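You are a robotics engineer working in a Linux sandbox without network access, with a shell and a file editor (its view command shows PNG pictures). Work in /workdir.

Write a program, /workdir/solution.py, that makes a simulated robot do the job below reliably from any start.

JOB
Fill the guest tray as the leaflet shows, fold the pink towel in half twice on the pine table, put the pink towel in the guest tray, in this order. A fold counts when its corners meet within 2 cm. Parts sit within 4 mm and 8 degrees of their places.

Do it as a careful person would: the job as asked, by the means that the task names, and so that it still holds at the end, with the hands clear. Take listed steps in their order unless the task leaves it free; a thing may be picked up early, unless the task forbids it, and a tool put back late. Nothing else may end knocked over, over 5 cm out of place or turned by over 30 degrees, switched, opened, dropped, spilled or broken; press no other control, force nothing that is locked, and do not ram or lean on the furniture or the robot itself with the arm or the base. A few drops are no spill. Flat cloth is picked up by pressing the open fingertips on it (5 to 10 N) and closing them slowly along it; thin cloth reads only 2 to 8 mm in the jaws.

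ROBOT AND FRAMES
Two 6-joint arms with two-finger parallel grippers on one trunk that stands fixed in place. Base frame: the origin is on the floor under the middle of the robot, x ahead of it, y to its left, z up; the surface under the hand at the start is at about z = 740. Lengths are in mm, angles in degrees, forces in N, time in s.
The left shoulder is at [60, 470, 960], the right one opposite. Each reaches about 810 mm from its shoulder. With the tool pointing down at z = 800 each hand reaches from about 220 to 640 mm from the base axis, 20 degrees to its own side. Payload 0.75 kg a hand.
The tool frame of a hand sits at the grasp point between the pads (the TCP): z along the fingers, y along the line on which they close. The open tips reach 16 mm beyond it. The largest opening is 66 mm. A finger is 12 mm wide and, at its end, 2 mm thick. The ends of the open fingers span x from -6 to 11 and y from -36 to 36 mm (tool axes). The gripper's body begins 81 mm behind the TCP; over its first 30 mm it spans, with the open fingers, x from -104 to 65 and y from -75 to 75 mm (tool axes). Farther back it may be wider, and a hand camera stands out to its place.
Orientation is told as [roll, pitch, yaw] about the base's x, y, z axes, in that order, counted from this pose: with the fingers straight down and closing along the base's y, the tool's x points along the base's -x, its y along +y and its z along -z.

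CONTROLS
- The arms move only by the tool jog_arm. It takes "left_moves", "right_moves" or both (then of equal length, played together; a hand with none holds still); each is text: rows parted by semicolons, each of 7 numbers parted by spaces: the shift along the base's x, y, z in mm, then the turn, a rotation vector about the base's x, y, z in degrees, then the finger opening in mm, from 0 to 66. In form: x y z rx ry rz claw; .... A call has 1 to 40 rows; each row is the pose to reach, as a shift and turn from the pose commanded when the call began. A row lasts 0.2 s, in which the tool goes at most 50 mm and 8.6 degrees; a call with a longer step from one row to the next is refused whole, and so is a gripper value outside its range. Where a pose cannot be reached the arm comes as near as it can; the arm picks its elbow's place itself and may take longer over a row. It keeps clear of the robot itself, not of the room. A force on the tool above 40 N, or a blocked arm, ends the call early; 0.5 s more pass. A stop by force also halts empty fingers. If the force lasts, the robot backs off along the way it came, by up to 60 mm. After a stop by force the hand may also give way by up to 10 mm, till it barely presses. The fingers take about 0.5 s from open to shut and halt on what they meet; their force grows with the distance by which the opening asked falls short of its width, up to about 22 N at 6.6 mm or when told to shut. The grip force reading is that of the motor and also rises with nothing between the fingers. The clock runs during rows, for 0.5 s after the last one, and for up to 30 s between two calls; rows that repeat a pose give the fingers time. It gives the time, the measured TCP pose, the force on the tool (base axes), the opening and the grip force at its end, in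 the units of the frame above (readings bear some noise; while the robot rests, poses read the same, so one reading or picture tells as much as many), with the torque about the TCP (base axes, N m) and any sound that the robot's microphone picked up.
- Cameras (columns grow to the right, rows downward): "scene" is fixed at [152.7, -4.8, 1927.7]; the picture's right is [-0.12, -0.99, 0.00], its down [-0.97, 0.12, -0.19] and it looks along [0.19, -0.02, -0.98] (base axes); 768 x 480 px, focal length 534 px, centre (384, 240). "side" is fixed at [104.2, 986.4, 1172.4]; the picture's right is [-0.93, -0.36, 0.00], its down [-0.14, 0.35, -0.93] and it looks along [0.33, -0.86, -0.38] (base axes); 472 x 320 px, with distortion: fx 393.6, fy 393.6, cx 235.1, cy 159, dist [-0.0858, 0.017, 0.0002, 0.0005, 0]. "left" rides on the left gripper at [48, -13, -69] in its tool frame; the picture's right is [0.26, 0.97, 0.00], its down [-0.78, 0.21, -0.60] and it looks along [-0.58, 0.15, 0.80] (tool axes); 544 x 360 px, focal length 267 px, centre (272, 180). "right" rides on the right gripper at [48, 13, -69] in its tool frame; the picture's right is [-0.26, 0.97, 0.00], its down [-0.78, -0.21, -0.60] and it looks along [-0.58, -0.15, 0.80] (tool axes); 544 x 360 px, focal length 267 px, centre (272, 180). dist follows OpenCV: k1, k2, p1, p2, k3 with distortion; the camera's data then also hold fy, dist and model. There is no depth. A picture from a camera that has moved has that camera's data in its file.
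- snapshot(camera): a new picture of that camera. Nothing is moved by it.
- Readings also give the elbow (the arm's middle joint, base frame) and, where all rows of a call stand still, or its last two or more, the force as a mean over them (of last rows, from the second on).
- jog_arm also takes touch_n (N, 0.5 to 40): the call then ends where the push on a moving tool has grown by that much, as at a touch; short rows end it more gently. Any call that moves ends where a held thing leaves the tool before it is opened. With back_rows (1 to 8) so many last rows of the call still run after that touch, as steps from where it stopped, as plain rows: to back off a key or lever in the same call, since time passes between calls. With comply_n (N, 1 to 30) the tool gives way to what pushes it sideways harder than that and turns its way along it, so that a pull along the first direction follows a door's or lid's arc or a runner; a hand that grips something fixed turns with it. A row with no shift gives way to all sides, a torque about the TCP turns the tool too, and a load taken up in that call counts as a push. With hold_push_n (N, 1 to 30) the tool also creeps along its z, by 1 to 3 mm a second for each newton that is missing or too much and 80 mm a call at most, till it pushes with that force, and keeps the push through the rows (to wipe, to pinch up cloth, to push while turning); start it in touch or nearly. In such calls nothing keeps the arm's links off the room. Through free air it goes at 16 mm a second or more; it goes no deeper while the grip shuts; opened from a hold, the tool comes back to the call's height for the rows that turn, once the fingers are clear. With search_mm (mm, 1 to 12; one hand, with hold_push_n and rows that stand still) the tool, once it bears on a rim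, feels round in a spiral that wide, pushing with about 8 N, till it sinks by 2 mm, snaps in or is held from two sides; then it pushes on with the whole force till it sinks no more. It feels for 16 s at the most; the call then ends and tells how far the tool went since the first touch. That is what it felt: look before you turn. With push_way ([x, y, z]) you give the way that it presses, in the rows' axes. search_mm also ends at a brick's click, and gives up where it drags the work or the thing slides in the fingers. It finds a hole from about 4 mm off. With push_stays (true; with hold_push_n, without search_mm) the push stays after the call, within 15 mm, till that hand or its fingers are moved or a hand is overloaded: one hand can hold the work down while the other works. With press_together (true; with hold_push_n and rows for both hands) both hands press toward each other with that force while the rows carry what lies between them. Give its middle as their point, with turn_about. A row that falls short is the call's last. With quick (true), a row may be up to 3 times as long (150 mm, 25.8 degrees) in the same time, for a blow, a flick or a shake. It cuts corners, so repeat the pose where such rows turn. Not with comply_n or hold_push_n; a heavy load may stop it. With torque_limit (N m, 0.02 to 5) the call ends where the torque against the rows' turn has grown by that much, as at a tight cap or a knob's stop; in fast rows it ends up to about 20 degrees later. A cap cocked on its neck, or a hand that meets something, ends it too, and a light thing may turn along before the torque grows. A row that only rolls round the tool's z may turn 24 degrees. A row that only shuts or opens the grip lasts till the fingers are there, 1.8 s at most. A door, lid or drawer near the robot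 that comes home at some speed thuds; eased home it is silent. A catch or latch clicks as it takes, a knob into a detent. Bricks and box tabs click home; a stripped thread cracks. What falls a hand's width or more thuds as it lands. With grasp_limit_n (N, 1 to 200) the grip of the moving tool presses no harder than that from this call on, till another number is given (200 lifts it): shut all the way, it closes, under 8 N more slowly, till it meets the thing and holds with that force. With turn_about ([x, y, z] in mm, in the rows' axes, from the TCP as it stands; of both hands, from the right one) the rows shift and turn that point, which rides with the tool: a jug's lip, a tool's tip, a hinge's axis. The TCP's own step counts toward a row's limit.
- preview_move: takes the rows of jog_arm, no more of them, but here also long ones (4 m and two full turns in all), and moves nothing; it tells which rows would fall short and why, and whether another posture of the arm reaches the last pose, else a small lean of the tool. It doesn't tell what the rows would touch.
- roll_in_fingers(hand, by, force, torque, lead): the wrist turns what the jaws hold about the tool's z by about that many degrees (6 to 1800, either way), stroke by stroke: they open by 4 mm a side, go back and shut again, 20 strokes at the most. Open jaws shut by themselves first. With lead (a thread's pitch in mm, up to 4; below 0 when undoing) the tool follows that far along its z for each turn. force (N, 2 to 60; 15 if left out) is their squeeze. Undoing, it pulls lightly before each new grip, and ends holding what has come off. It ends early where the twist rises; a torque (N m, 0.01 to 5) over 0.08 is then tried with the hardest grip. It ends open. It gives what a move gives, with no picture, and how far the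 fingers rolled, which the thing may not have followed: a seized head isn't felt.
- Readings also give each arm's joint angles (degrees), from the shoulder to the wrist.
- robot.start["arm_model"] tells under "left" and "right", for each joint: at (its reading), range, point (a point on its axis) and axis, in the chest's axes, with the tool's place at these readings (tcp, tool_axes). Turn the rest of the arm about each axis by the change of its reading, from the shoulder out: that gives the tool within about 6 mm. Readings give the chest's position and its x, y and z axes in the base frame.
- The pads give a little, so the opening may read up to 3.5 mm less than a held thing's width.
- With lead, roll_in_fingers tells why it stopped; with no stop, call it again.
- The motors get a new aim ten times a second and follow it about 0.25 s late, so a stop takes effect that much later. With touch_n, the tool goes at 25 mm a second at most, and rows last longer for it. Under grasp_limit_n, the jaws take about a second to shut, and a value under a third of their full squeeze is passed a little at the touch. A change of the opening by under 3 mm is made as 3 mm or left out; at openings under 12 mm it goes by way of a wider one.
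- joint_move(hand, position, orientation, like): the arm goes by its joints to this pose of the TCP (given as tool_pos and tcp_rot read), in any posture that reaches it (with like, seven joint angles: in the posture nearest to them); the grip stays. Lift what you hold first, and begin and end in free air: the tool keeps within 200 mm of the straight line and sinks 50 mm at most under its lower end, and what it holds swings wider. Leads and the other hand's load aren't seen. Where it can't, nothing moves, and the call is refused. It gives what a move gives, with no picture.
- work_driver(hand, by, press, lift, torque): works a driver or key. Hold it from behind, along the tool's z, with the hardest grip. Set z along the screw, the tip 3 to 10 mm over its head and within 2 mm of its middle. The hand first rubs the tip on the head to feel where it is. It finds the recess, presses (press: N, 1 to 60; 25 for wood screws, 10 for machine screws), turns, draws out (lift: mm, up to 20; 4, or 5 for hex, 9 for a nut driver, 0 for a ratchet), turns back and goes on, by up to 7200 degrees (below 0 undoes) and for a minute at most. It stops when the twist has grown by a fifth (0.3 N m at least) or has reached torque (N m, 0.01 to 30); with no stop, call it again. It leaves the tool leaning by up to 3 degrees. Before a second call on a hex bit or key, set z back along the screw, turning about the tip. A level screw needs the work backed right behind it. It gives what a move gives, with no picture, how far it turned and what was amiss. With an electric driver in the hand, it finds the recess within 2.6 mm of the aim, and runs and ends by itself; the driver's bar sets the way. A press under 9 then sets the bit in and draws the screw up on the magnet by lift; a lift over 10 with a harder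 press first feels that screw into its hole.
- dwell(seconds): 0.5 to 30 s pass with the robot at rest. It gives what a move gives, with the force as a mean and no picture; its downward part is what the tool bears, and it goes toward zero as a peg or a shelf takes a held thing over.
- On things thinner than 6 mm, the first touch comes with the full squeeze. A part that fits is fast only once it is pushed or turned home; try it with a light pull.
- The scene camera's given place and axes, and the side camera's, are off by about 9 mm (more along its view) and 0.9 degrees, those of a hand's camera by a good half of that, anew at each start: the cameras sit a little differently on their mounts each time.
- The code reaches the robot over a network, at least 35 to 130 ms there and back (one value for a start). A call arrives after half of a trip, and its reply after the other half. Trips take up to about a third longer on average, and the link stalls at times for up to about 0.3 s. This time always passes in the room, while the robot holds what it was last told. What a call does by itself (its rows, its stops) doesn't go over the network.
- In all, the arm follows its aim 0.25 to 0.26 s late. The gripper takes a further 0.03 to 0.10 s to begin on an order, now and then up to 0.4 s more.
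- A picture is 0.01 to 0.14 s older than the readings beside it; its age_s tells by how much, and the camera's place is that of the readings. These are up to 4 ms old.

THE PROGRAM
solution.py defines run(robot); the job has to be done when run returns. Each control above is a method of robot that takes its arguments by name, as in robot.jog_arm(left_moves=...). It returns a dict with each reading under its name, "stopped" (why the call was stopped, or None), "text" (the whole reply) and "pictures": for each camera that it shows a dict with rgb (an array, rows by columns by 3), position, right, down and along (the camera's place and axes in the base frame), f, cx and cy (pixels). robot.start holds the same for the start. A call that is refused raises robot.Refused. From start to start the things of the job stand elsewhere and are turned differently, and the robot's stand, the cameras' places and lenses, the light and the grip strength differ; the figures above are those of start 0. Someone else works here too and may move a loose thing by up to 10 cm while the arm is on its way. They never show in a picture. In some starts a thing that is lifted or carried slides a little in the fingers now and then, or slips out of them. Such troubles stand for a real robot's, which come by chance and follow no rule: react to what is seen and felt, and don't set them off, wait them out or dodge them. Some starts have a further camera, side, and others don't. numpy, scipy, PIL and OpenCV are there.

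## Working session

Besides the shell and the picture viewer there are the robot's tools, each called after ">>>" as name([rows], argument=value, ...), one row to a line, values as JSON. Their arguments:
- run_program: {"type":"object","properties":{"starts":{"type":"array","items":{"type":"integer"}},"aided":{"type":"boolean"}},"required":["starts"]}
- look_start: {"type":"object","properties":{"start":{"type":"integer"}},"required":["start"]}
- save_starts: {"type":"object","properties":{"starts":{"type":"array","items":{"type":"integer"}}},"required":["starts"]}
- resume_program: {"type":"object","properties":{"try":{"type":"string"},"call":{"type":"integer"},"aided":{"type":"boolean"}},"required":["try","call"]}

Start 0 reads:
time: 0.0
left_tool_pos: [402.9, 331.6, 1029.0]
left_tcp_rot: [0.4, 0.6, 0.0]
left_contact_force: [0.3, 0.2, -0.3]
left_ft_torque: [0.01, -0.02, -0.01]
left_width: 65.9
left_finger_force: 0.1
left_joint angles: [22.0, 2.7, 0.0, 92.7, -0.1, 85.4, 22.0]
left_elbow: [128.0, 441.7, 1257.1]
right_tool_pos: [288.4, -28.0, 1019.5]
right_tcp_rot: [-0.7, 0.5, 0.1]
right_contact_force: [1.0, 0.0, -0.3]
right_ft_torque: [0.01, -0.01, 0.01]
right_width: 65.9
right_finger_force: 0.0
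right_joint angles: [62.6, 30.1, 0.0, 54.2, 0.1, 96.6, 62.5]
right_elbow: [152.9, -290.9, 1189.8]
chest position: [0.1, -0.0, 960.1]
chest axes: [[1.0, 0.0, 0.0], [0.0, 1.0, 0.0], [0.0, 0.0, 1.0]]
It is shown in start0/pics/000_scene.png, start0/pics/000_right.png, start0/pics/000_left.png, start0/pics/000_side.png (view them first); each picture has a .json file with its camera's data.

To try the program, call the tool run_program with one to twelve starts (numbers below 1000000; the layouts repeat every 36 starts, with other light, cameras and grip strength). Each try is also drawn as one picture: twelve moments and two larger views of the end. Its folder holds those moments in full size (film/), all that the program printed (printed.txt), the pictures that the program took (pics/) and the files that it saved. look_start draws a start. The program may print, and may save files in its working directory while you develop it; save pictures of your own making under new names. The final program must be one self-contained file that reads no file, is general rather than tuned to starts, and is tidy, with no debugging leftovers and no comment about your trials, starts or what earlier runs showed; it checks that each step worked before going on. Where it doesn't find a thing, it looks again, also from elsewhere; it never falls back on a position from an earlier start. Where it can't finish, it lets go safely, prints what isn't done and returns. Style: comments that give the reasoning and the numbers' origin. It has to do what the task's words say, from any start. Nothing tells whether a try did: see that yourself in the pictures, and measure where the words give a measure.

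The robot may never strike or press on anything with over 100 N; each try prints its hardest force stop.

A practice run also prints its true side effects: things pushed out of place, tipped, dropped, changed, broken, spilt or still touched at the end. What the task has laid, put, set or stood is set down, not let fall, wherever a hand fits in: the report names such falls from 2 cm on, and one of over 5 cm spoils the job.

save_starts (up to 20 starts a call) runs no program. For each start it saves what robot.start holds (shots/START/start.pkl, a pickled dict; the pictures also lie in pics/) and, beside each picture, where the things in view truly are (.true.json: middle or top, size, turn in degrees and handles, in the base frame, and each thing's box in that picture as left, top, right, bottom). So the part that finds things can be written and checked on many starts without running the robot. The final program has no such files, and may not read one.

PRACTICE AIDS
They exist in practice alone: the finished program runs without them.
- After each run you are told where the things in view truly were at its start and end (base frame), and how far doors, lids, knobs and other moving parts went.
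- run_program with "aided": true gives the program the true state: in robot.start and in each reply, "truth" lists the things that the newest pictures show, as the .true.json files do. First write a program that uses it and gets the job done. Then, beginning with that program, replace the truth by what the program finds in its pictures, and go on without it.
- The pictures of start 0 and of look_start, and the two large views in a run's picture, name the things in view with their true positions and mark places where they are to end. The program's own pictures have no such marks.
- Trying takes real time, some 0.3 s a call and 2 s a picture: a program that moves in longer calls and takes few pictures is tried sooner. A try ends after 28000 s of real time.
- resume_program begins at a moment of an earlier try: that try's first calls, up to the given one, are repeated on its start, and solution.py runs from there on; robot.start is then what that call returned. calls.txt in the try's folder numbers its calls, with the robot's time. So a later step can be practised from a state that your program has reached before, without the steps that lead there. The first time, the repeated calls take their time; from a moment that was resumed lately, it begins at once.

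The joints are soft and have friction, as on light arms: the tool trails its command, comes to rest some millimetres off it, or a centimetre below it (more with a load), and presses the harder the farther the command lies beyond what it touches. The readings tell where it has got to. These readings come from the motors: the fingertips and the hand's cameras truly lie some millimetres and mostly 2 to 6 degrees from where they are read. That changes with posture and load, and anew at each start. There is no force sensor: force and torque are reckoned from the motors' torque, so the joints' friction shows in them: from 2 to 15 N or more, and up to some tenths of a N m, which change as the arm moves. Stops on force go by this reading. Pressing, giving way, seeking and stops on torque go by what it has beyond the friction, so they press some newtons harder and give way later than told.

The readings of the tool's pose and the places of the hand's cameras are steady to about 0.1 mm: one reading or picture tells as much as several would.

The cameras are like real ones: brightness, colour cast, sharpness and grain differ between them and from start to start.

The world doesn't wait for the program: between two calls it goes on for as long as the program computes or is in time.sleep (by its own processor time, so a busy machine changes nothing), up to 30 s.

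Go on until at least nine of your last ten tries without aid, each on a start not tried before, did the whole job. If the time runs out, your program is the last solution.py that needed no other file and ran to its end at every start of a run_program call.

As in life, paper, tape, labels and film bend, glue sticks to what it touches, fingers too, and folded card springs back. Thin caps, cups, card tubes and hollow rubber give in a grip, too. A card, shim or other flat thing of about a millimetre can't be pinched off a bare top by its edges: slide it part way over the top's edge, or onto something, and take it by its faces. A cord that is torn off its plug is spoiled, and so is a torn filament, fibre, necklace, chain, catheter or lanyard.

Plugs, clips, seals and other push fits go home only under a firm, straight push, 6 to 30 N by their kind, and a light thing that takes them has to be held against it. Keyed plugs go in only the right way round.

```bash
cd /workdir; ls -laR . | head -60; nproc; free -g; python3 -V; python3 -c "import cv2, scipy, numpy; print(cv2.__version__, scipy.__version__, numpy.__version__)"; cat start0/pics/*.json
```

```text
.:
total 16
drwxr-xr-x  4 agent agent 4096 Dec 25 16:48 .
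drwxr-xr-x 22 root  root  4096 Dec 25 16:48 ..
drwxr-xr-x  2 agent agent 4096 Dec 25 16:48 pics
drwxr-xr-x  3 agent agent 4096 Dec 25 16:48 start0

./pics:
total 8
drwxr-xr-x 2 agent agent 4096 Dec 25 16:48 .
drwxr-xr-x 4 agent agent 4096 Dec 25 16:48 ..

./start0:
total 12
drwxr-xr-x 3 agent agent 4096 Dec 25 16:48 .
drwxr-xr-x 4 agent agent 4096 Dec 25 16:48 ..
drwxr-xr-x 2 agent agent 4096 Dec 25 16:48 pics

./start0/pics:
total 1324
drwxr-xr-x 2 agent agent   4096 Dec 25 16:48 .
drwxr-xr-x 3 agent agent   4096 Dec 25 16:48 ..
-rw-r--r-- 1 agent agent    195 Jan  1  1970 000_left.json
-rw-r--r-- 1 agent agent 286276 Jan  1  1970 000_left.png
-rw-r--r-- 1 agent agent    197 Jan  1  1970 000_right.json
-rw-r--r-- 1 agent agent 250921 Jan  1  1970 000_right.png
-rw-r--r-- 1 agent agent    195 Jan  1  1970 000_scene.json
-rw-r--r-- 1 agent agent 539291 Jan  1  1970 000_scene.png
-rw-r--r-- 1 agent agent    271 Jan  1  1970 000_side.json
-rw-r--r-- 1 agent agent 249183 Jan  1  1970 000_side.png
2
               total        used        free      shared  buff/cache   available
Mem:               3           0           3           0           0           3
Swap:              0           0           0
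Python 3.13.15
4.12.0 1.16.1 2.3.5
{"position": [356.5, 318.8, 1098.6], "right": [-0.2567, 0.9665, 0.0083], "down": [0.7814, 0.2025, 0.5902], "along": [0.5687, 0.158, -0.8072], "f": 267.1, "cx": 272.0, "cy": 180.0, "age_s": 0.017}{"position": [240.9, -14.3, 1090.0], "right": [0.2536, 0.9672, -0.0154], "down": [0.781, -0.1952, 0.5933], "along": [0.5708, -0.1624, -0.8049], "f": 267.1, "cx": 272.0, "cy": 180.0, "age_s": 0.031}{"position": [152.7, -4.8, 1927.7], "right": [-0.1211, -0.9926, 0.0], "down": [-0.9743, 0.1189, -0.1911], "along": [0.1897, -0.0231, -0.9816], "f": 534.4, "cx": 384.0, "cy": 240.0, "age_s": 0.04}{"position": [104.2, 986.4, 1172.4], "right": [-0.933, -0.3599, 0.0], "down": [-0.1364, 0.3536, -0.9254], "along": [0.3331, -0.8634, -0.379], "f": 393.6, "cx": 235.1, "cy": 159.0, "fy": 393.6, "dist": [-0.0858, 0.017, 0.0002, 0.0005, 0], "model": "radial", "age_s": 0.02}
```

View /workdir/start0/pics/000_scene.png

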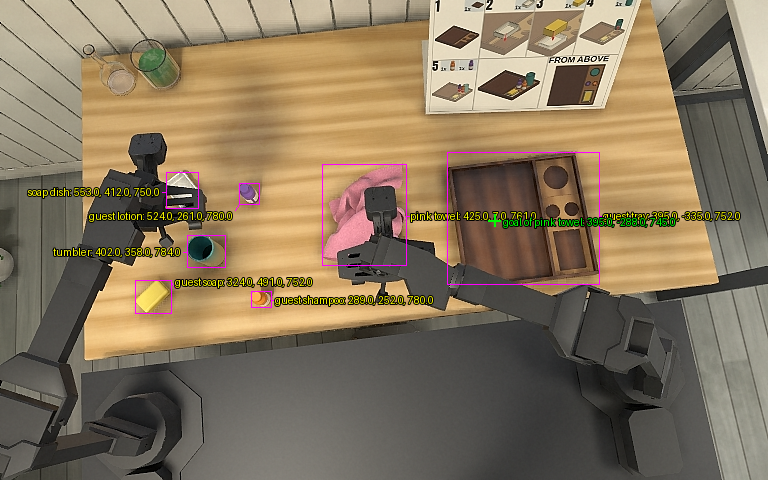

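View /workdir/start0/pics/000_right.png

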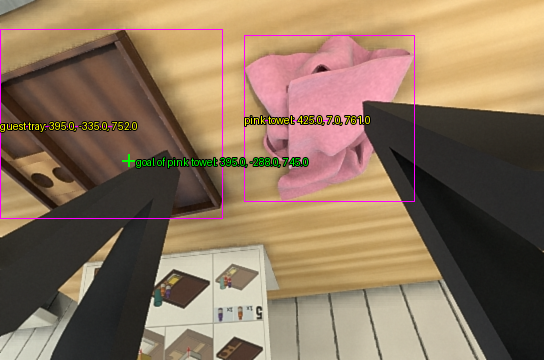

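View /workdir/start0/pics/000_left.png

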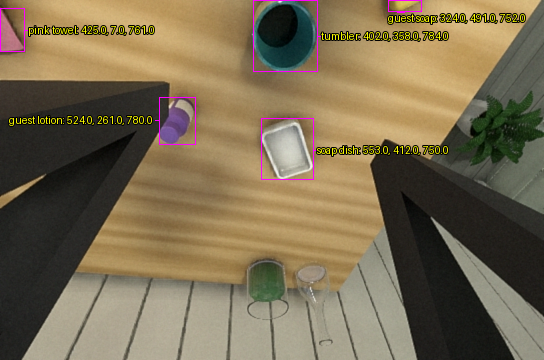

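View /workdir/start0/pics/000_side.png

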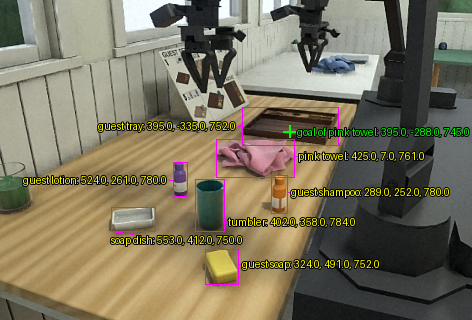

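>>> save_starts(starts=[0,1,2,3,4,5,6,7,8,9,10,11,12,13,14,15,16,17,18,19])

```text
shots/0: start.pkl, pics/000_scene.true.json, pics/000_right.true.json, pics/000_left.true.json, pics/000_side.true.json
shots/1: start.pkl, pics/000_scene.true.json, pics/000_right.true.json, pics/000_left.true.json, pics/000_side.true.json
shots/2: start.pkl, pics/000_scene.true.json, pics/000_right.true.json, pics/000_left.true.json, pics/000_side.true.json
shots/3: start.pkl, pics/000_scene.true.json, pics/000_right.true.json, pics/000_left.true.json, pics/000_side.true.json
shots/4: start.pkl, pics/000_scene.true.json, pics/000_right.true.json, pics/000_left.true.json, pics/000_side.true.json
shots/5: start.pkl, pics/000_scene.true.json, pics/000_right.true.json, pics/000_left.true.json, pics/000_side.true.json
shots/6: start.pkl, pics/000_scene.true.json, pics/000_right.true.json, pics/000_left.true.json, pics/000_side.true.json
shots/7: start.pkl, pics/000_scene.true.json, pics/000_right.true.json, pics/000_left.true.json, pics/000_side.true.json
shots/8: start.pkl, pics/000_scene.true.json, pics/000_right.true.json, pics/000_left.true.json, pics/000_side.true.json
shots/9: start.pkl, pics/000_scene.true.json, pics/000_right.true.json, pics/000_left.true.json, pics/000_side.true.json
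shots/10: start.pkl, pics/000_scene.true.json, pics/000_right.true.json, pics/000_left.true.json, pics/000_side.true.json
shots/11: start.pkl, pics/000_scene.true.json, pics/000_right.true.json, pics/000_left.true.json, pics/000_side.true.json
shots/12: start.pkl, pics/000_scene.true.json, pics/000_right.true.json, pics/000_left.true.json, pics/000_side.true.json
shots/13: start.pkl, pics/000_scene.true.json, pics/000_right.true.json, pics/000_left.true.json, pics/000_side.true.json
shots/14: start.pkl, pics/000_scene.true.json, pics/000_right.true.json, pics/000_left.true.json, pics/000_side.true.json
shots/15: start.pkl, pics/000_scene.true.json, pics/000_right.true.json, pics/000_left.true.json, pics/000_side.true.json
shots/16: start.pkl, pics/000_scene.true.json, pics/000_right.true.json, pics/000_left.true.json, pics/000_side.true.json
shots/17: start.pkl, pics/000_scene.true.json, pics/000_right.true.json, pics/000_left.true.json, pics/000_side.true.json
shots/18: start.pkl, pics/000_scene.true.json, pics/000_right.true.json, pics/000_left.true.json, pics/000_side.true.json
shots/19: start.pkl, pics/000_scene.true.json, pics/000_right.true.json, pics/000_left.true.json, pics/000_side.true.json
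```

```bash
cd /workdir; ls -R shots/0; cat shots/0/pics/000_scene.true.json; echo; python3 -c "
import pickle
s=pickle.load(open('shots/0/start.pkl','rb'))
for k,v in s.items():
    if k=='pictures':
        for c,p in v.items(): print(c,{a:(b if a!='rgb' else b.shape) for a,b in p.items()})
    else: print(k,':',v)
"
```

```text
shots/0:
pics
start.pkl

shots/0/pics:
000_left.json
000_left.png
000_left.true.json
000_right.json
000_right.png
000_right.true.json
000_scene.json
000_scene.png
000_scene.true.json
000_side.json
000_side.png
000_side.true.json
{"time_s": 0.0, "things": [{"name": "soap dish", "centre": [553.0, 412.0, 750.0], "size": [56.0, 85.0, 20.0], "yaw": -57.0, "tilt": 0, "foot_top_z": [740.0, 760.0], "box": [166, 172, 198, 208]}, {"name": "guest soap", "centre": [324.0, 491.0, 752.0], "size": [40.0, 66.0, 24.0], "yaw": -140.0, "tilt": 0, "foot_top_z": [740.0, 764.0], "box": [135, 280, 171, 313]}, {"name": "tumbler", "centre": [402.0, 358.0, 784.0], "size": [56.0, 55.0, 88.0], "yaw": -111.0, "tilt": 0, "foot_top_z": [740.0, 828.0], "box": [187, 235, 225, 267]}, {"name": "guest lotion", "centre": [524.0, 261.0, 780.0], "size": [30.0, 30.0, 79.0], "yaw": 113.0, "tilt": 0, "foot_top_z": [740.0, 819.0], "box": [239, 183, 259, 204]}, {"name": "guest shampoo", "centre": [289.0, 252.0, 780.0], "size": [30.0, 30.0, 79.0], "yaw": 27.0, "tilt": 0, "foot_top_z": [740.0, 819.0], "box": [251, 291, 271, 307]}, {"name": "pink towel", "centre": [425.0, 7.0, 761.0], "corners": [[366.0, 114.0, 758.0], [331.0, -71.0, 752.0], [562.0, -88.0, 743.0], [490.0, 88.0, 743.0]], "top_z": 802.0, "own_corners": [[326.0, -53.0, 743.0], [418.0, -70.0, 750.0], [562.0, -88.0, 743.0], [343.0, -20.0, 802.0]], "lies_open": 0.28, "box": [322, 164, 406, 265]}, {"name": "pine table", "top": [565.0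, -50.0, 740.0], "size": [1380.0, 700.0], "yaw": -90.0}, {"name": "guest tray", "top": [395.0, -288.0, 745.0], "size": [184.0, 266.0], "yaw": -90.0}, {"name": "guest tray", "centre": [395.0, -335.0, 752.0], "size": [292.0, 280.0, 24.0], "yaw": -90.0, "tilt": 0, "foot_top_z": [740.0, 764.0], "box": [447, 152, 599, 284]}]}
stopped : None
text : time: 0.0
left_tool_pos: [402.9, 331.6, 1029.0]
left_tcp_rot: [0.4, 0.6, 0.0]
left_contact_force: [0.3, 0.2, -0.3]
left_ft_torque: [0.01, -0.02, -0.01]
left_width: 65.9
left_finger_force: 0.1
left_joint angles: [22.0, 2.7, 0.0, 92.7, -0.1, 85.4, 22.0]
left_elbow: [128.0, 441.7, 1257.1]
right_tool_pos: [288.4, -28.0, 1019.5]
right_tcp_rot: [-0.7, 0.5, 0.1]
right_contact_force: [1.0, 0.0, -0.3]
right_ft_torque: [0.01, -0.01, 0.01]
right_width: 65.9
right_finger_force: 0.0
right_joint angles: [62.6, 30.1, 0.0, 54.2, 0.1, 96.6, 62.5]
right_elbow: [152.9, -290.9, 1189.8]
chest position: [0.1, -0.0, 960.1]
chest axes: [[1.0, 0.0, 0.0], [0.0, 1.0, 0.0], [0.0, 0.0, 1.0]]
time : 0.0
left_tool_pos : [402.9, 331.6, 1029.0]
left_tcp_rot : [0.4, 0.6, 0.0]
left_contact_force : [0.3, 0.2, -0.3]
left_ft_torque : [0.01, -0.02, -0.01]
left_width : 65.9
left_finger_force : 0.1
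left_joint angles : [22.0, 2.7, 0.0, 92.7, -0.1, 85.4, 22.0]
left_elbow : [128.0, 441.7, 1257.1]
right_tool_pos : [288.4, -28.0, 1019.5]
right_tcp_rot : [-0.7, 0.5, 0.1]
right_contact_force : [1.0, 0.0, -0.3]
right_ft_torque : [0.01, -0.01, 0.01]
right_width : 65.9
right_finger_force : 0.0
right_joint angles : [62.6, 30.1, 0.0, 54.2, 0.1, 96.6, 62.5]
right_elbow : [152.9, -290.9, 1189.8]
chest position : [0.1, -0.0, 960.1]
chest axes : [[1.0, 0.0, 0.0], [0.0, 1.0, 0.0], [0.0, 0.0, 1.0]]
scene {'position': array([ 152.7,   -4.8, 1927.7]), 'right': array([-0.1211, -0.9926,  0.    ]), 'down': array([-0.9743,  0.1189, -0.1911]), 'along': array([ 0.1897, -0.0231, -0.9816]), 'f': 534.4, 'cx': 384.0, 'cy': 240.0, 'age_s': 0.04, 'rgb': (480, 768, 3)}
right {'position': array([ 240.9,  -14.3, 1090. ]), 'right': array([ 0.2536,  0.9672, -0.0154]), 'down': array([ 0.781 , -0.1952,  0.5933]), 'along': array([ 0.5708, -0.1624, -0.8049]), 'f': 267.1, 'cx': 272.0, 'cy': 180.0, 'age_s': 0.031, 'rgb': (360, 544, 3)}
left {'position': array([ 356.5,  318.8, 1098.6]), 'right': array([-0.2567,  0.9665,  0.0083]), 'down': array([0.7814, 0.2025, 0.5902]), 'along': array([ 0.5687,  0.158 , -0.8072]), 'f': 267.1, 'cx': 272.0, 'cy': 180.0, 'age_s': 0.017, 'rgb': (360, 544, 3)}
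side {'position': array([ 104.2,  986.4, 1172.4]), 'right': array([-0.933 , -0.3599,  0.    ]), 'down': array([-0.1364,  0.3536, -0.9254]), 'along': array([ 0.3331, -0.8634, -0.379 ]), 'f': 393.6, 'cx': 235.1, 'cy': 159.0, 'fy': 393.6, 'dist': array([-0.0858,  0.017 ,  0.0002,  0.0005,  0.    ]), 'model': 'radial', 'age_s': 0.02, 'rgb': (320, 472, 3)}
arm_model : {'left': {'at': [22.04, 2.7, 0.0, 92.69, -0.12, 85.36, 21.98], 'range': [[-175.0, 175.0], [-104.0, 70.0], [0.0, 0.0], [2.0, 178.0], [-175.0, 175.0], [-105.0, 126.0], [-175.0, 175.0]], 'point': [[60.0, 470.0, -48.0], [60.0, 470.0, 0.0], [60.0, 470.0, 0.0], [128.3, 442.4, 296.9], [312.8, 367.6, 278.0], [405.1, 330.3, 268.6], [403.9, 331.0, 163.9]], 'axis': [[0.0, 0.0, -1.0], [0.3753, 0.9269, 0.0], [0.0, 0.0, 0.0], [0.3753, 0.9269, 0.0], [-0.9228, 0.3736, 0.094], [0.3755, 0.9268, 0.0021], [0.0114, -0.0069, 0.9999]], 'slides': [False, False, False, False, False, False, False], 'tcp': [402.9, 331.7, 68.9], 'tool_axes': [[-0.9999, 0.0004, 0.0106], [0.0005, 1.0, 0.0069], [-0.0106, 0.0069, -0.9999]]}, 'right': {'at': [62.64, 30.14, 0.0, 54.2, 0.15, 96.57, 62.54], 'range': [[-175.0, 175.0], [-104.0, 70.0], [0.0, 0.0], [2.0, 178.0], [-175.0, 175.0], [-105.0, 126.0], [-175.0, 175.0]], 'point': [[60.0, -470.0, -48.1], [60.0, -470.0, 0.0], [60.0, -470.0, 0.0], [152.9, -290.5, 229.6], [244.4, -113.7, 249.3], [290.1, -25.4, 259.2], [289.1, -26.7, 154.4]], 'axis': [[0.0, 0.0, 1.0], [-0.8881, 0.4596, 0.0], [0.0, 0.0, 0.0], [-0.8881, 0.4596, 0.0], [0.4574, 0.8838, 0.0987], [-0.8882, 0.4594, 0.0026], [-0.0096, -0.0129, -0.9999]], 'slides': [False, False, False, False, False, False, False], 'tcp': [288.3, -27.9, 59.5], 'tool_axes': [[-1.0, -0.0012, 0.0088], [-0.0013, 0.9999, -0.0128], [-0.0088, -0.0129, -0.9999]]}}
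```

>>> save_starts(starts=[20,21,22,23,24,25,26,27,28,29,30,31,32,33,34,35])

```text
shots/20: start.pkl, pics/000_scene.true.json, pics/000_right.true.json, pics/000_left.true.json, pics/000_side.true.json
shots/21: start.pkl, pics/000_scene.true.json, pics/000_right.true.json, pics/000_left.true.json, pics/000_side.true.json
shots/22: start.pkl, pics/000_scene.true.json, pics/000_right.true.json, pics/000_left.true.json, pics/000_side.true.json
shots/23: start.pkl, pics/000_scene.true.json, pics/000_right.true.json, pics/000_left.true.json, pics/000_side.true.json
shots/24: start.pkl, pics/000_scene.true.json, pics/000_right.true.json, pics/000_left.true.json, pics/000_side.true.json
shots/25: start.pkl, pics/000_scene.true.json, pics/000_right.true.json, pics/000_left.true.json, pics/000_side.true.json
shots/26: start.pkl, pics/000_scene.true.json, pics/000_right.true.json, pics/000_left.true.json, pics/000_side.true.json
shots/27: start.pkl, pics/000_scene.true.json, pics/000_right.true.json, pics/000_left.true.json, pics/000_side.true.json
shots/28: start.pkl, pics/000_scene.true.json, pics/000_right.true.json, pics/000_left.true.json, pics/000_side.true.json
shots/29: start.pkl, pics/000_scene.true.json, pics/000_right.true.json, pics/000_left.true.json, pics/000_side.true.json
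shots/30: start.pkl, pics/000_scene.true.json, pics/000_right.true.json, pics/000_left.true.json, pics/000_side.true.json
shots/31: start.pkl, pics/000_scene.true.json, pics/000_right.true.json, pics/000_left.true.json, pics/000_side.true.json
shots/32: start.pkl, pics/000_scene.true.json, pics/000_right.true.json, pics/000_left.true.json, pics/000_side.true.json
shots/33: start.pkl, pics/000_scene.true.json, pics/000_right.true.json, pics/000_left.true.json, pics/000_side.true.json
shots/34: start.pkl, pics/000_scene.true.json, pics/000_right.true.json, pics/000_left.true.json, pics/000_side.true.json
shots/35: start.pkl, pics/000_scene.true.json, pics/000_right.true.json, pics/000_left.true.json, pics/000_side.true.json
```

```bash
cd /workdir; mkdir -p dev view; cat > dev/mont.py <<'E'
import pickle,cv2,numpy as np,sys
def load(i): return pickle.load(open(f'/workdir/shots/{i}/start.pkl','rb'))
if __name__=='__main__':
  for k in range(0,36,6):
    ims=[]
    for i in range(k,k+6):
        s=load(i); im=s['pictures']['scene']['rgb'][:,:,::-1].copy()
        cv2.putText(im,str(i),(5,25),0,0.9,(0,0,255),2); ims.append(im)
    cv2.imwrite(f'view/m{k}.png',np.vstack([np.hstack(ims[j:j+2]) for j in (0,2,4)]))
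E
python3 dev/mont.py; python3 -c "
import json,pickle
for i in range(36):
    t=json.load(open(f'shots/{i}/pics/000_scene.true.json'))['things']
    s=pickle.load(open(f'shots/{i}/start.pkl','rb'))
    print(i, list(s['pictures']), s['left_tool_pos'], s['right_tool_pos'], s['pictures']['scene']['position'], s['pictures']['scene']['f'], s['pictures']['scene']['rgb'].shape, s['pictures']['left']['f'], s['arm_model']['left']['point'][1], s['chest position'])
    for x in t: print('    ',{k:v for k,v in x.items() if k not in('box','foot_top_z','tilt','corners')})
" > view/all.txt; head -80 view/all.txt
```

```text
0 ['scene', 'right', 'left', 'side'] [402.9, 331.6, 1029.0] [288.4, -28.0, 1019.5] [ 152.7   -4.8 1927.7] 534.4 (480, 768, 3) 267.1 [60.0, 470.0, 0.0] [0.1, -0.0, 960.1]
     {'name': 'soap dish', 'centre': [553.0, 412.0, 750.0], 'size': [56.0, 85.0, 20.0], 'yaw': -57.0}
     {'name': 'guest soap', 'centre': [324.0, 491.0, 752.0], 'size': [40.0, 66.0, 24.0], 'yaw': -140.0}
     {'name': 'tumbler', 'centre': [402.0, 358.0, 784.0], 'size': [56.0, 55.0, 88.0], 'yaw': -111.0}
     {'name': 'guest lotion', 'centre': [524.0, 261.0, 780.0], 'size': [30.0, 30.0, 79.0], 'yaw': 113.0}
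     {'name': 'guest shampoo', 'centre': [289.0, 252.0, 780.0], 'size': [30.0, 30.0, 79.0], 'yaw': 27.0}
     {'name': 'pink towel', 'centre': [425.0, 7.0, 761.0], 'top_z': 802.0, 'own_corners': [[326.0, -53.0, 743.0], [418.0, -70.0, 750.0], [562.0, -88.0, 743.0], [343.0, -20.0, 802.0]], 'lies_open': 0.28}
     {'name': 'pine table', 'top': [565.0, -50.0, 740.0], 'size': [1380.0, 700.0], 'yaw': -90.0}
     {'name': 'guest tray', 'top': [395.0, -288.0, 745.0], 'size': [184.0, 266.0], 'yaw': -90.0}
     {'name': 'guest tray', 'centre': [395.0, -335.0, 752.0], 'size': [292.0, 280.0, 24.0], 'yaw': -90.0}
1 ['scene', 'right', 'left', 'side'] [362.0, 209.7, 999.8] [330.0, -128.0, 996.7] [ 253.5 -237.8 1892.2] 491.5 (480, 768, 3) 267.1 [60.0, 470.0, 0.0] [0.1, 0.0, 960.1]
     {'name': 'soap dish', 'centre': [330.0, 393.0, 750.0], 'size': [56.0, 85.0, 20.0], 'yaw': 160.0}
     {'name': 'guest soap', 'centre': [630.0, 375.0, 752.0], 'size': [40.0, 66.0, 24.0], 'yaw': 109.0}
     {'name': 'tumbler', 'centre': [612.0, 119.0, 784.0], 'size': [56.0, 55.0, 88.0], 'yaw': 130.0}
     {'name': 'guest lotion', 'centre': [288.0, 227.0, 780.0], 'size': [30.0, 30.0, 79.0], 'yaw': -5.0}
     {'name': 'guest shampoo', 'centre': [355.0, 212.0, 780.0], 'size': [30.0, 30.0, 79.0], 'yaw': 168.0}
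     {'name': 'pink towel', 'centre': [447.0, -31.0, 760.0], 'top_z': 796.0, 'own_corners': [[339.0, -60.0, 743.0], [439.0, -106.0, 743.0], [590.0, -128.0, 743.0], [355.0, -52.0, 793.0]], 'lies_open': 0.28}
     {'name': 'pine table', 'top': [615.0, -100.0, 740.0], 'size': [1380.0, 700.0], 'yaw': -90.0}
     {'name': 'guest tray', 'top': [445.0, -338.0, 745.0], 'size': [184.0, 266.0], 'yaw': -90.0}
     {'name': 'guest tray', 'centre': [445.0, -385.0, 752.0], 'size': [292.0, 280.0, 24.0], 'yaw': -90.0}
2 ['scene', 'right', 'left', 'side'] [328.6, 259.7, 1082.1] [336.0, -112.2, 1044.0] [ 210.5  -35.2 1827.2] 501.3 (480, 768, 3) 267.1 [60.0, 470.0, 0.0] [0.1, -0.0, 960.1]
     {'name': 'soap dish', 'centre': [579.0, 332.0, 750.0], 'size': [56.0, 85.0, 20.0], 'yaw': 101.0}
     {'name': 'guest soap', 'centre': [470.0, 318.0, 752.0], 'size': [40.0, 66.0, 24.0], 'yaw': -23.0}
     {'name': 'tumbler', 'centre': [351.0, 276.0, 784.0], 'size': [56.0, 55.0, 88.0], 'yaw': -65.0}
     {'name': 'guest lotion', 'centre': [641.0, 166.0, 780.0], 'size': [30.0, 30.0, 79.0], 'yaw': -140.0}
     {'name': 'guest shampoo', 'centre': [705.0, 189.0, 780.0], 'size': [30.0, 30.0, 79.0], 'yaw': -28.0}
     {'name': 'pink towel', 'centre': [450.0, 8.0, 763.0], 'top_z': 802.0, 'own_corners': [[340.0, -23.0, 743.0], [440.0, -69.0, 743.0], [593.0, -93.0, 743.0], [356.0, -8.0, 791.0]], 'lies_open': 0.26}
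     {'name': 'pine table', 'top': [565.0, -50.0, 740.0], 'size': [1380.0, 700.0], 'yaw': -90.0}
     {'name': 'guest tray', 'top': [395.0, -288.0, 745.0], 'size': [184.0, 266.0], 'yaw': -90.0}
     {'name': 'guest tray', 'centre': [395.0, -335.0, 752.0], 'size': [292.0, 280.0, 24.0], 'yaw': -90.0}
3 ['scene', 'right', 'left', 'side'] [366.8, 201.2, 1003.2] [327.1, -134.8, 1062.3] [ 712.7 -174.5 1945.3] 550.3 (480, 768, 3) 267.1 [60.0, 470.0, 0.0] [-0.0, 0.0, 959.8]
     {'name': 'soap dish', 'centre': [626.0, 257.0, 750.0], 'size': [56.0, 85.0, 20.0], 'yaw': 169.0}
     {'name': 'guest soap', 'centre': [342.0, 129.0, 752.0], 'size': [40.0, 66.0, 24.0], 'yaw': 140.0}
     {'name': 'tumbler', 'centre': [400.0, 285.0, 784.0], 'size': [56.0, 55.0, 88.0], 'yaw': -171.0}
     {'name': 'guest lotion', 'centre': [578.0, 171.0, 780.0], 'size': [30.0, 30.0, 79.0], 'yaw': 19.0}
     {'name': 'guest shampoo', 'centre': [442.0, 390.0, 780.0], 'size': [30.0, 30.0, 79.0], 'yaw': 36.0}
     {'name': 'pink towel', 'centre': [508.0, -75.0, 761.0], 'top_z': 803.0, 'own_corners': [[404.0, -126.0, 743.0], [497.0, -150.0, 748.0], [650.0, -168.0, 743.0], [432.0, -102.0, 803.0]], 'lies_open': 0.28}
     {'name': 'pine table', 'top': [615.0, -150.0, 740.0], 'size': [1380.0, 700.0], 'yaw': -90.0}
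     {'name': 'guest tray', 'top': [445.0, -388.0, 745.0], 'size': [184.0, 266.0], 'yaw': -90.0}
4 ['scene', 'right', 'left', 'side'] [370.3, 366.9, 1075.1] [290.2, -11.7, 1071.6] [  87.   -38.5 1849.6] 561.6 (480, 768, 3) 267.1 [60.0, 470.0, 0.0] [-0.0, 0.0, 960.1]
     {'name': 'soap dish', 'centre': [551.0, 453.0, 750.0], 'size': [56.0, 85.0, 20.0], 'yaw': 176.0}
     {'name': 'guest soap', 'centre': [316.0, 325.0, 752.0], 'size': [40.0, 66.0, 24.0], 'yaw': 105.0}
     {'name': 'tumbler', 'centre': [638.0, 233.0, 784.0], 'size': [56.0, 55.0, 88.0], 'yaw': 129.0}
     {'name': 'guest lotion', 'centre': [389.0, 279.0, 780.0], 'size': [30.0, 30.0, 79.0], 'yaw': -3.0}
     {'name': 'guest shampoo', 'centre': [430.0, 379.0, 780.0], 'size': [30.0, 30.0, 79.0], 'yaw': -54.0}
     {'name': 'pink towel', 'centre': [373.0, 56.0, 760.0], 'top_z': 793.0, 'own_corners': [[255.0, 74.0, 743.0], [342.0, -9.0, 743.0], [492.0, -76.0, 743.0], [277.0, 60.0, 775.0]], 'lies_open': 0.29}
     {'name': 'pine table', 'top': [565.0, 0.0, 740.0], 'size': [1380.0, 700.0], 'yaw': -90.0}
     {'name': 'guest tray', 'top': [395.0, -238.0, 745.0], 'size': [184.0, 266.0], 'yaw': -90.0}
     {'name': 'guest tray', 'centre': [395.0, -285.0, 752.0], 'size': [292.0, 280.0, 24.0], 'yaw': -90.0}
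5 ['scene', 'right', 'left', 'side'] [356.2, 220.0, 1043.0] [351.6, -43.0, 1026.1] [ 530.8  -81.3 1850. ] 358.5 (480, 768, 3) 267.1 [60.0, 470.0, 0.0] [0.2, 0.0, 959.9]
     {'name': 'soap dish', 'centre': [629.0, 181.0, 750.0], 'size': [56.0, 85.0, 20.0], 'yaw': -174.0}
     {'name': 'guest soap', 'centre': [623.0, 337.0, 752.0], 'size': [40.0, 66.0, 24.0], 'yaw': -73.0}
     {'name': 'tumbler', 'centre': [321.0, 230.0, 784.0], 'size': [56.0, 55.0, 88.0], 'yaw': -91.0}
     {'name': 'guest lotion', 'centre': [479.0, 402.0, 780.0], 'size': [30.0, 30.0, 79.0], 'yaw': 109.0}
     {'name': 'guest shampoo', 'centre': [409.0, 269.0, 780.0], 'size': [30.0, 30.0, 79.0], 'yaw': -113.0}
     {'name': 'pink towel', 'centre': [485.0, 70.0, 759.0], 'top_z': 791.0, 'own_corners': [[375.0, 100.0, 743.0], [451.0, 11.0, 743.0], [609.0, -58.0, 743.0], [384.0, 71.0, 787.0]], 'lies_open': 0.29}
     {'name': 'pine table', 'top': [615.0, 0.0, 740.0], 'size': [1380.0, 700.0], 'yaw': -90.0}
     {'name': 'guest tray', 'top': [445.0, -238.0, 745.0], 'size': [184.0, 266.0], 'yaw': -90.0}
     {'name': 'guest tray', 'centre': [445.0, -285.0, 752.0], 'size': [292.0, 280.0, 24.0], 'yaw': -90.0}
6 ['scene', 'right', 'left', 'side'] [394.2, 382.7, 1023.8] [351.4, -37.9, 986.5] [ 154.9   18.7 1847.6] 496.3 (480, 768, 3) 267.1 [60.0, 470.0, 0.0] [0.2, -0.1, 959.9]
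     {'name': 'soap dish', 'centre': [654.0, 171.0, 750.0], 'size': [56.0, 85.0, 20.0], 'yaw': -135.0}
     {'name': 'guest soap', 'centre': [427.0, 270.0, 752.0], 'size': [40.0, 66.0, 24.0], 'yaw': 16.0}
     {'name': 'tumbler', 'centre': [703.0, 428.0, 784.0], 'size': [56.0, 55.0, 88.0], 'yaw': -175.0}
     {'name': 'guest lotion', 'centre': [391.0, 538.0, 780.0], 'size': [30.0, 30.0, 79.0], 'yaw': 104.0}
     {'name': 'guest shampoo', 'centre': [459.0, 412.0, 780.0], 'size': [30.0, 30.0, 79.0], 'yaw': 170.0}
     {'name': 'pink towel', 'centre': [422.0, 75.0, 761.0], 'top_z': 793.0, 'own_corners': [[304.0, 38.0, 743.0], [414.0, -2.0, 743.0], [576.0, -14.0, 747.0], [328.0, 52.0, 785.0]], 'lies_open': 0.28}
     {'name': 'pine table', 'top': [565.0, 0.0, 740.0], 'size': [1380.0, 700.0], 'yaw': -90.0}
     {'name': 'guest tray', 'top': [395.0, -238.0, 745.0], 'size': [184.0, 266.0], 'yaw': -90.0}
     {'name': 'guest tray', 'centre': [395.0, -285.0, 752.0], 'size': [292.0, 280.0, 24.0], 'yaw': -90.0}
7 ['scene', 'right', 'left', 'side'] [377.3, 453.6, 1062.3] [353.6, 2.5, 951.4] [ 113.6   13.2 1881.7] 540.3 (480, 768, 3) 267.1 [60.0, 470.0, 0.0] [0.0, 0.1, 960.2]
     {'name': 'soap dish', 'centre': [499.0, 442.0, 750.0], 'size': [56.0, 85.0, 20.0], 'yaw': 77.0}
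     {'name': 'guest soap', 'centre': [341.0, 387.0, 752.0], 'size': [40.0, 66.0, 24.0], 'yaw': 7.0}
     {'name': 'tumbler', 'centre': [638.0, 513.0, 784.0], 'size': [56.0, 55.0, 88.0], 'yaw': 89.0}
     {'name': 'guest lotion', 'centre': [339.0, 515.0, 780.0], 'size': [30.0, 30.0, 79.0], 'yaw': -90.0}
     {'name': 'guest shampoo', 'centre': [276.0, 421.0, 780.0], 'size': [30.0, 30.0, 79.0], 'yaw': 64.0}
     {'name': 'pink towel', 'centre': [404.0, 92.0, 759.0], 'top_z': 791.0, 'own_corners': [[292.0, 125.0, 743.0], [365.0, 35.0, 743.0], [524.0, -40.0, 743.0], [308.0, 100.0, 789.0]], 'lies_open': 0.28}
     {'name': 'pine table', 'top': [565.0, 50.0, 740.0], 'size': [1380.0, 700.0], 'yaw': -90.0}
     {'name': 'guest tray', 'top': [395.0, -188.0, 745.0], 'size': [184.0, 266.0], 'yaw': -90.0}
     {'name': 'guest tray', 'centre': [395.0, -235.0, 752.0], 'size': [292.0, 280.0, 24.0], 'yaw': -90.0}
     {'name': 'leaflet', 'centre': [696.0, -243.0, 873.0], 'size': [420.0, 193.0, 265.0], 'yaw': -90.0}
```

View /workdir/view/m0.png

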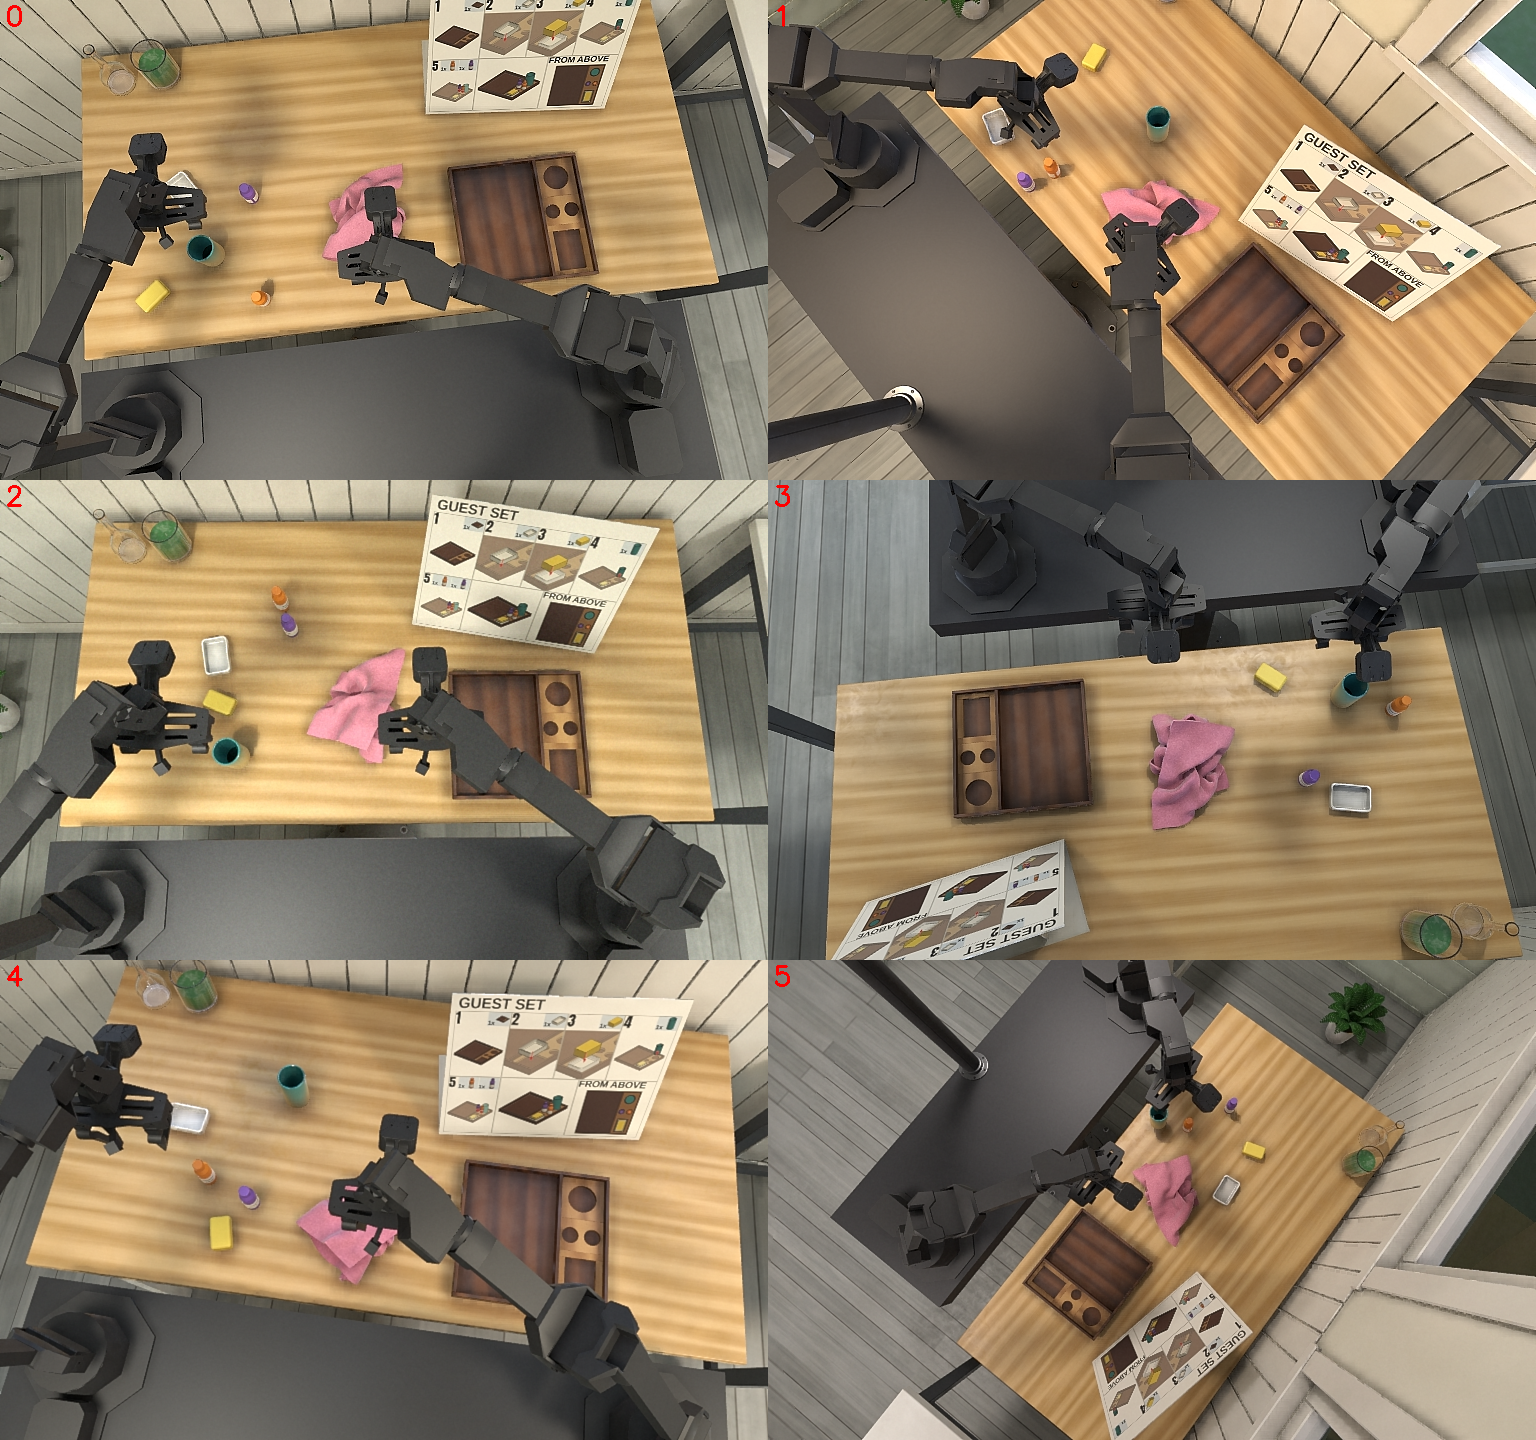

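```bash
cd /workdir; python3 - <<'E'
import json,pickle,numpy as np,cv2
rows=[]
for i in range(36):
    th={}
    for c in ('scene','left','right','side'):
        try: t=json.load(open(f'shots/{i}/pics/000_{c}.true.json'))['things']
        except: continue
        for x in t: th[x['name']+('T' if 'top' in x else '')]=x
    s=pickle.load(open(f'shots/{i}/start.pkl','rb'))
    g=lambda n:(th[n]['centre'][:2] if n in th else None)
    print(i,'side' in s['pictures'],'tab',th['pine tableT']['top'],th['pine tableT']['yaw'],'tray',g('guest tray'),th.get('guest tray',{}).get('yaw'),'leaf',g('leaflet'),th.get('leaflet',{}).get('yaw'),'tow',g('pink towel'),th['pink towel']['lies_open'],[g(n) for n in('soap dish','guest soap','tumbler','guest lotion','guest shampoo')],[k for k in th if k not in('pine tableT','guest tray','guest trayT','leaflet','pink towel','soap dish','guest soap','tumbler','guest lotion','guest shampoo')])
ims=[]
for i in range(6,36):
    s=pickle.load(open(f'shots/{i}/start.pkl','rb')); im=cv2.resize(s['pictures']['scene']['rgb'][:,:,::-1],(384,240),interpolation=cv2.INTER_AREA)
    cv2.putText(im,str(i),(5,25),0,0.9,(0,0,255),2); ims.append(im)
cv2.imwrite('view/rest.png',np.vstack([np.hstack(ims[j:j+5]) for j in range(0,30,5)]))
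E
```

```text
0 True tab [565.0, -50.0, 740.0] -90.0 tray [395.0, -335.0] -90.0 leaf None None tow [425.0, 7.0] 0.28 [[553.0, 412.0], [324.0, 491.0], [402.0, 358.0], [524.0, 261.0], [289.0, 252.0]] []
1 True tab [615.0, -100.0, 740.0] -90.0 tray [445.0, -385.0] -90.0 leaf None None tow [447.0, -31.0] 0.28 [[330.0, 393.0], [630.0, 375.0], [612.0, 119.0], [288.0, 227.0], [355.0, 212.0]] []
2 True tab [565.0, -50.0, 740.0] -90.0 tray [395.0, -335.0] -90.0 leaf None None tow [450.0, 8.0] 0.26 [[579.0, 332.0], [470.0, 318.0], [351.0, 276.0], [641.0, 166.0], [705.0, 189.0]] []
3 True tab [615.0, -150.0, 740.0] -90.0 tray None None leaf None None tow [508.0, -75.0] 0.28 [[626.0, 257.0], [342.0, 129.0], [400.0, 285.0], [578.0, 171.0], [442.0, 390.0]] []
4 True tab [565.0, 0.0, 740.0] -90.0 tray [395.0, -285.0] -90.0 leaf None None tow [373.0, 56.0] 0.29 [[551.0, 453.0], [316.0, 325.0], [638.0, 233.0], [389.0, 279.0], [430.0, 379.0]] []
5 True tab [615.0, 0.0, 740.0] -90.0 tray [445.0, -285.0] -90.0 leaf None None tow [485.0, 70.0] 0.29 [[629.0, 181.0], [623.0, 337.0], [321.0, 230.0], [479.0, 402.0], [409.0, 269.0]] []
6 True tab [565.0, 0.0, 740.0] -90.0 tray [395.0, -285.0] -90.0 leaf None None tow [422.0, 75.0] 0.28 [[654.0, 171.0], [427.0, 270.0], [703.0, 428.0], [391.0, 538.0], [459.0, 412.0]] []
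7 True tab [565.0, 50.0, 740.0] -90.0 tray [395.0, -235.0] -90.0 leaf [696.0, -243.0] -90.0 tow [404.0, 92.0] 0.28 [[499.0, 442.0], [341.0, 387.0], [638.0, 513.0], [339.0, 515.0], [276.0, 421.0]] []
8 True tab [565.0, -150.0, 740.0] -90.0 tray [395.0, -435.0] -90.0 leaf None None tow [423.0, -109.0] 0.29 [[556.0, 274.0], [486.0, 82.0], [408.0, 173.0], [572.0, 44.0], [663.0, 209.0]] []
9 True tab [615.0, -100.0, 740.0] -90.0 tray None None leaf None None tow [494.0, -70.0] 0.27 [[343.0, 332.0], [460.0, 273.0], [580.0, 172.0], [520.0, 100.0], [354.0, 156.0]] []
10 True tab [565.0, 0.0, 740.0] -90.0 tray [395.0, -285.0] -90.0 leaf None None tow [408.0, 81.0] 0.26 [[520.0, 258.0], [521.0, 474.0], [651.0, 465.0], [362.0, 330.0], [613.0, 313.0]] []
11 True tab [565.0, -50.0, 740.0] -90.0 tray [395.0, -335.0] -90.0 leaf None None tow [459.0, -15.0] 0.28 [[422.0, 241.0], [464.0, 489.0], [542.0, 189.0], [351.0, 309.0], [559.0, 289.0]] []
12 True tab [565.0, 0.0, 740.0] -90.0 tray [395.0, -285.0] -90.0 leaf None None tow [471.0, 81.0] 0.26 [[312.0, 226.0], [443.0, 241.0], [329.0, 445.0], [571.0, 270.0], [536.0, 478.0]] []
13 True tab [615.0, -100.0, 740.0] -90.0 tray [445.0, -385.0] -90.0 leaf None None tow [518.0, 3.0] 0.28 [[496.0, 295.0], [335.0, 220.0], [597.0, 95.0], [583.0, 376.0], [587.0, 285.0]] []
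14 True tab [565.0, -50.0, 740.0] -90.0 tray [395.0, -335.0] -90.0 leaf None None tow [411.0, 11.0] 0.28 [[336.0, 212.0], [424.0, 420.0], [401.0, 309.0], [695.0, 355.0], [540.0, 217.0]] []
15 True tab [565.0, -50.0, 740.0] -90.0 tray [395.0, -335.0] -90.0 leaf None None tow [477.0, 41.0] 0.28 [[492.0, 400.0], [415.0, 508.0], [285.0, 174.0], [485.0, 220.0], [527.0, 158.0]] []
16 True tab [615.0, -100.0, 740.0] -90.0 tray None None leaf None None tow [471.0, -66.0] 0.28 [[450.0, 246.0], [443.0, 440.0], [328.0, 343.0], [715.0, 222.0], [572.0, 399.0]] []
17 True tab [615.0, -100.0, 740.0] -90.0 tray [445.0, -385.0] -90.0 leaf None None tow [467.0, -37.0] 0.28 [[345.0, 375.0], [619.0, 364.0], [459.0, 219.0], [510.0, 147.0], [476.0, 393.0]] []
18 True tab [615.0, -100.0, 740.0] -90.0 tray [445.0, -385.0] -90.0 leaf None None tow [446.0, -38.0] 0.28 [[311.0, 167.0], [626.0, 316.0], [659.0, 110.0], [305.0, 403.0], [552.0, 147.0]] []
19 True tab [565.0, 0.0, 740.0] -90.0 tray [395.0, -285.0] -90.0 leaf None None tow [371.0, 58.0] 0.27 [[745.0, 307.0], [507.0, 456.0], [296.0, 244.0], [680.0, 153.0], [328.0, 381.0]] []
20 True tab [615.0, 0.0, 740.0] -90.0 tray [445.0, -285.0] -90.0 leaf None None tow [426.0, 56.0] 0.27 [[540.0, 261.0], [346.0, 387.0], [612.0, 397.0], [711.0, 291.0], [528.0, 412.0]] []
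21 True tab [565.0, -50.0, 740.0] -90.0 tray None None leaf None None tow [472.0, 78.0] 0.27 [[350.0, 466.0], [431.0, 350.0], [520.0, 409.0], [415.0, 225.0], [340.0, 360.0]] []
22 True tab [565.0, -50.0, 740.0] -90.0 tray [395.0, -335.0] -90.0 leaf None None tow [437.0, 64.0] 0.28 [[304.0, 416.0], [324.0, 250.0], [420.0, 472.0], [311.0, 327.0], [432.0, 225.0]] []
23 True tab [565.0, 0.0, 740.0] -90.0 tray [395.0, -285.0] -90.0 leaf [723.0, -212.0] -93.0 tow [412.0, 131.0] 0.26 [[579.0, 269.0], [311.0, 419.0], [539.0, 467.0], [658.0, 394.0], [347.0, 227.0]] []
24 True tab [565.0, 0.0, 740.0] -90.0 tray [395.0, -285.0] -90.0 leaf None None tow [430.0, 43.0] 0.27 [[459.0, 275.0], [542.0, 386.0], [487.0, 509.0], [717.0, 264.0], [345.0, 469.0]] []
25 True tab [615.0, -100.0, 740.0] -90.0 tray [445.0, -385.0] -90.0 leaf None None tow [458.0, -25.0] 0.29 [[347.0, 293.0], [602.0, 240.0], [465.0, 412.0], [537.0, 124.0], [517.0, 267.0]] []
26 True tab [615.0, 0.0, 740.0] -90.0 tray [445.0, -285.0] -90.0 leaf None None tow [488.0, 41.0] 0.28 [[492.0, 420.0], [326.0, 477.0], [354.0, 249.0], [590.0, 188.0], [752.0, 296.0]] []
27 True tab [565.0, -50.0, 740.0] -90.0 tray [395.0, -335.0] -90.0 leaf None None tow [446.0, 20.0] 0.29 [[342.0, 275.0], [552.0, 463.0], [506.0, 210.0], [283.0, 442.0], [476.0, 138.0]] []
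28 True tab [615.0, 0.0, 740.0] -90.0 tray [445.0, -285.0] -90.0 leaf None None tow [459.0, 59.0] 0.28 [[327.0, 360.0], [562.0, 230.0], [572.0, 447.0], [739.0, 264.0], [584.0, 352.0]] []
29 True tab [615.0, -100.0, 740.0] -90.0 tray None None leaf None None tow [470.0, 4.0] 0.28 [[442.0, 399.0], [653.0, 260.0], [552.0, 171.0], [301.0, 148.0], [532.0, 280.0]] []
30 True tab [565.0, -50.0, 740.0] -90.0 tray [395.0, -335.0] -90.0 leaf None None tow [455.0, 20.0] 0.26 [[310.0, 323.0], [568.0, 314.0], [431.0, 268.0], [455.0, 416.0], [481.0, 147.0]] []
31 True tab [565.0, -50.0, 740.0] -90.0 tray [395.0, -335.0] -90.0 leaf None None tow [417.0, 15.0] 0.28 [[572.0, 203.0], [377.0, 369.0], [351.0, 255.0], [462.0, 406.0], [553.0, 352.0]] []
32 True tab [615.0, 0.0, 740.0] -90.0 tray [445.0, -285.0] -90.0 leaf None None tow [460.0, 94.0] 0.25 [[520.0, 528.0], [347.0, 342.0], [750.0, 314.0], [445.0, 321.0], [477.0, 378.0]] []
33 True tab [615.0, -50.0, 740.0] -90.0 tray [445.0, -335.0] -90.0 leaf None None tow [458.0, 51.0] 0.26 [[404.0, 342.0], [668.0, 273.0], [513.0, 388.0], [670.0, 358.0], [525.0, 164.0]] []
34 True tab [565.0, -50.0, 740.0] -90.0 tray [395.0, -335.0] -90.0 leaf None None tow [411.0, 22.0] 0.28 [[502.0, 282.0], [426.0, 400.0], [701.0, 259.0], [396.0, 236.0], [598.0, 225.0]] []
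35 True tab [615.0, 0.0, 740.0] -90.0 tray [445.0, -285.0] -90.0 leaf None None tow [476.0, 60.0] 0.28 [[333.0, 406.0], [452.0, 367.0], [546.0, 374.0], [399.0, 236.0], [561.0, 265.0]] []
```

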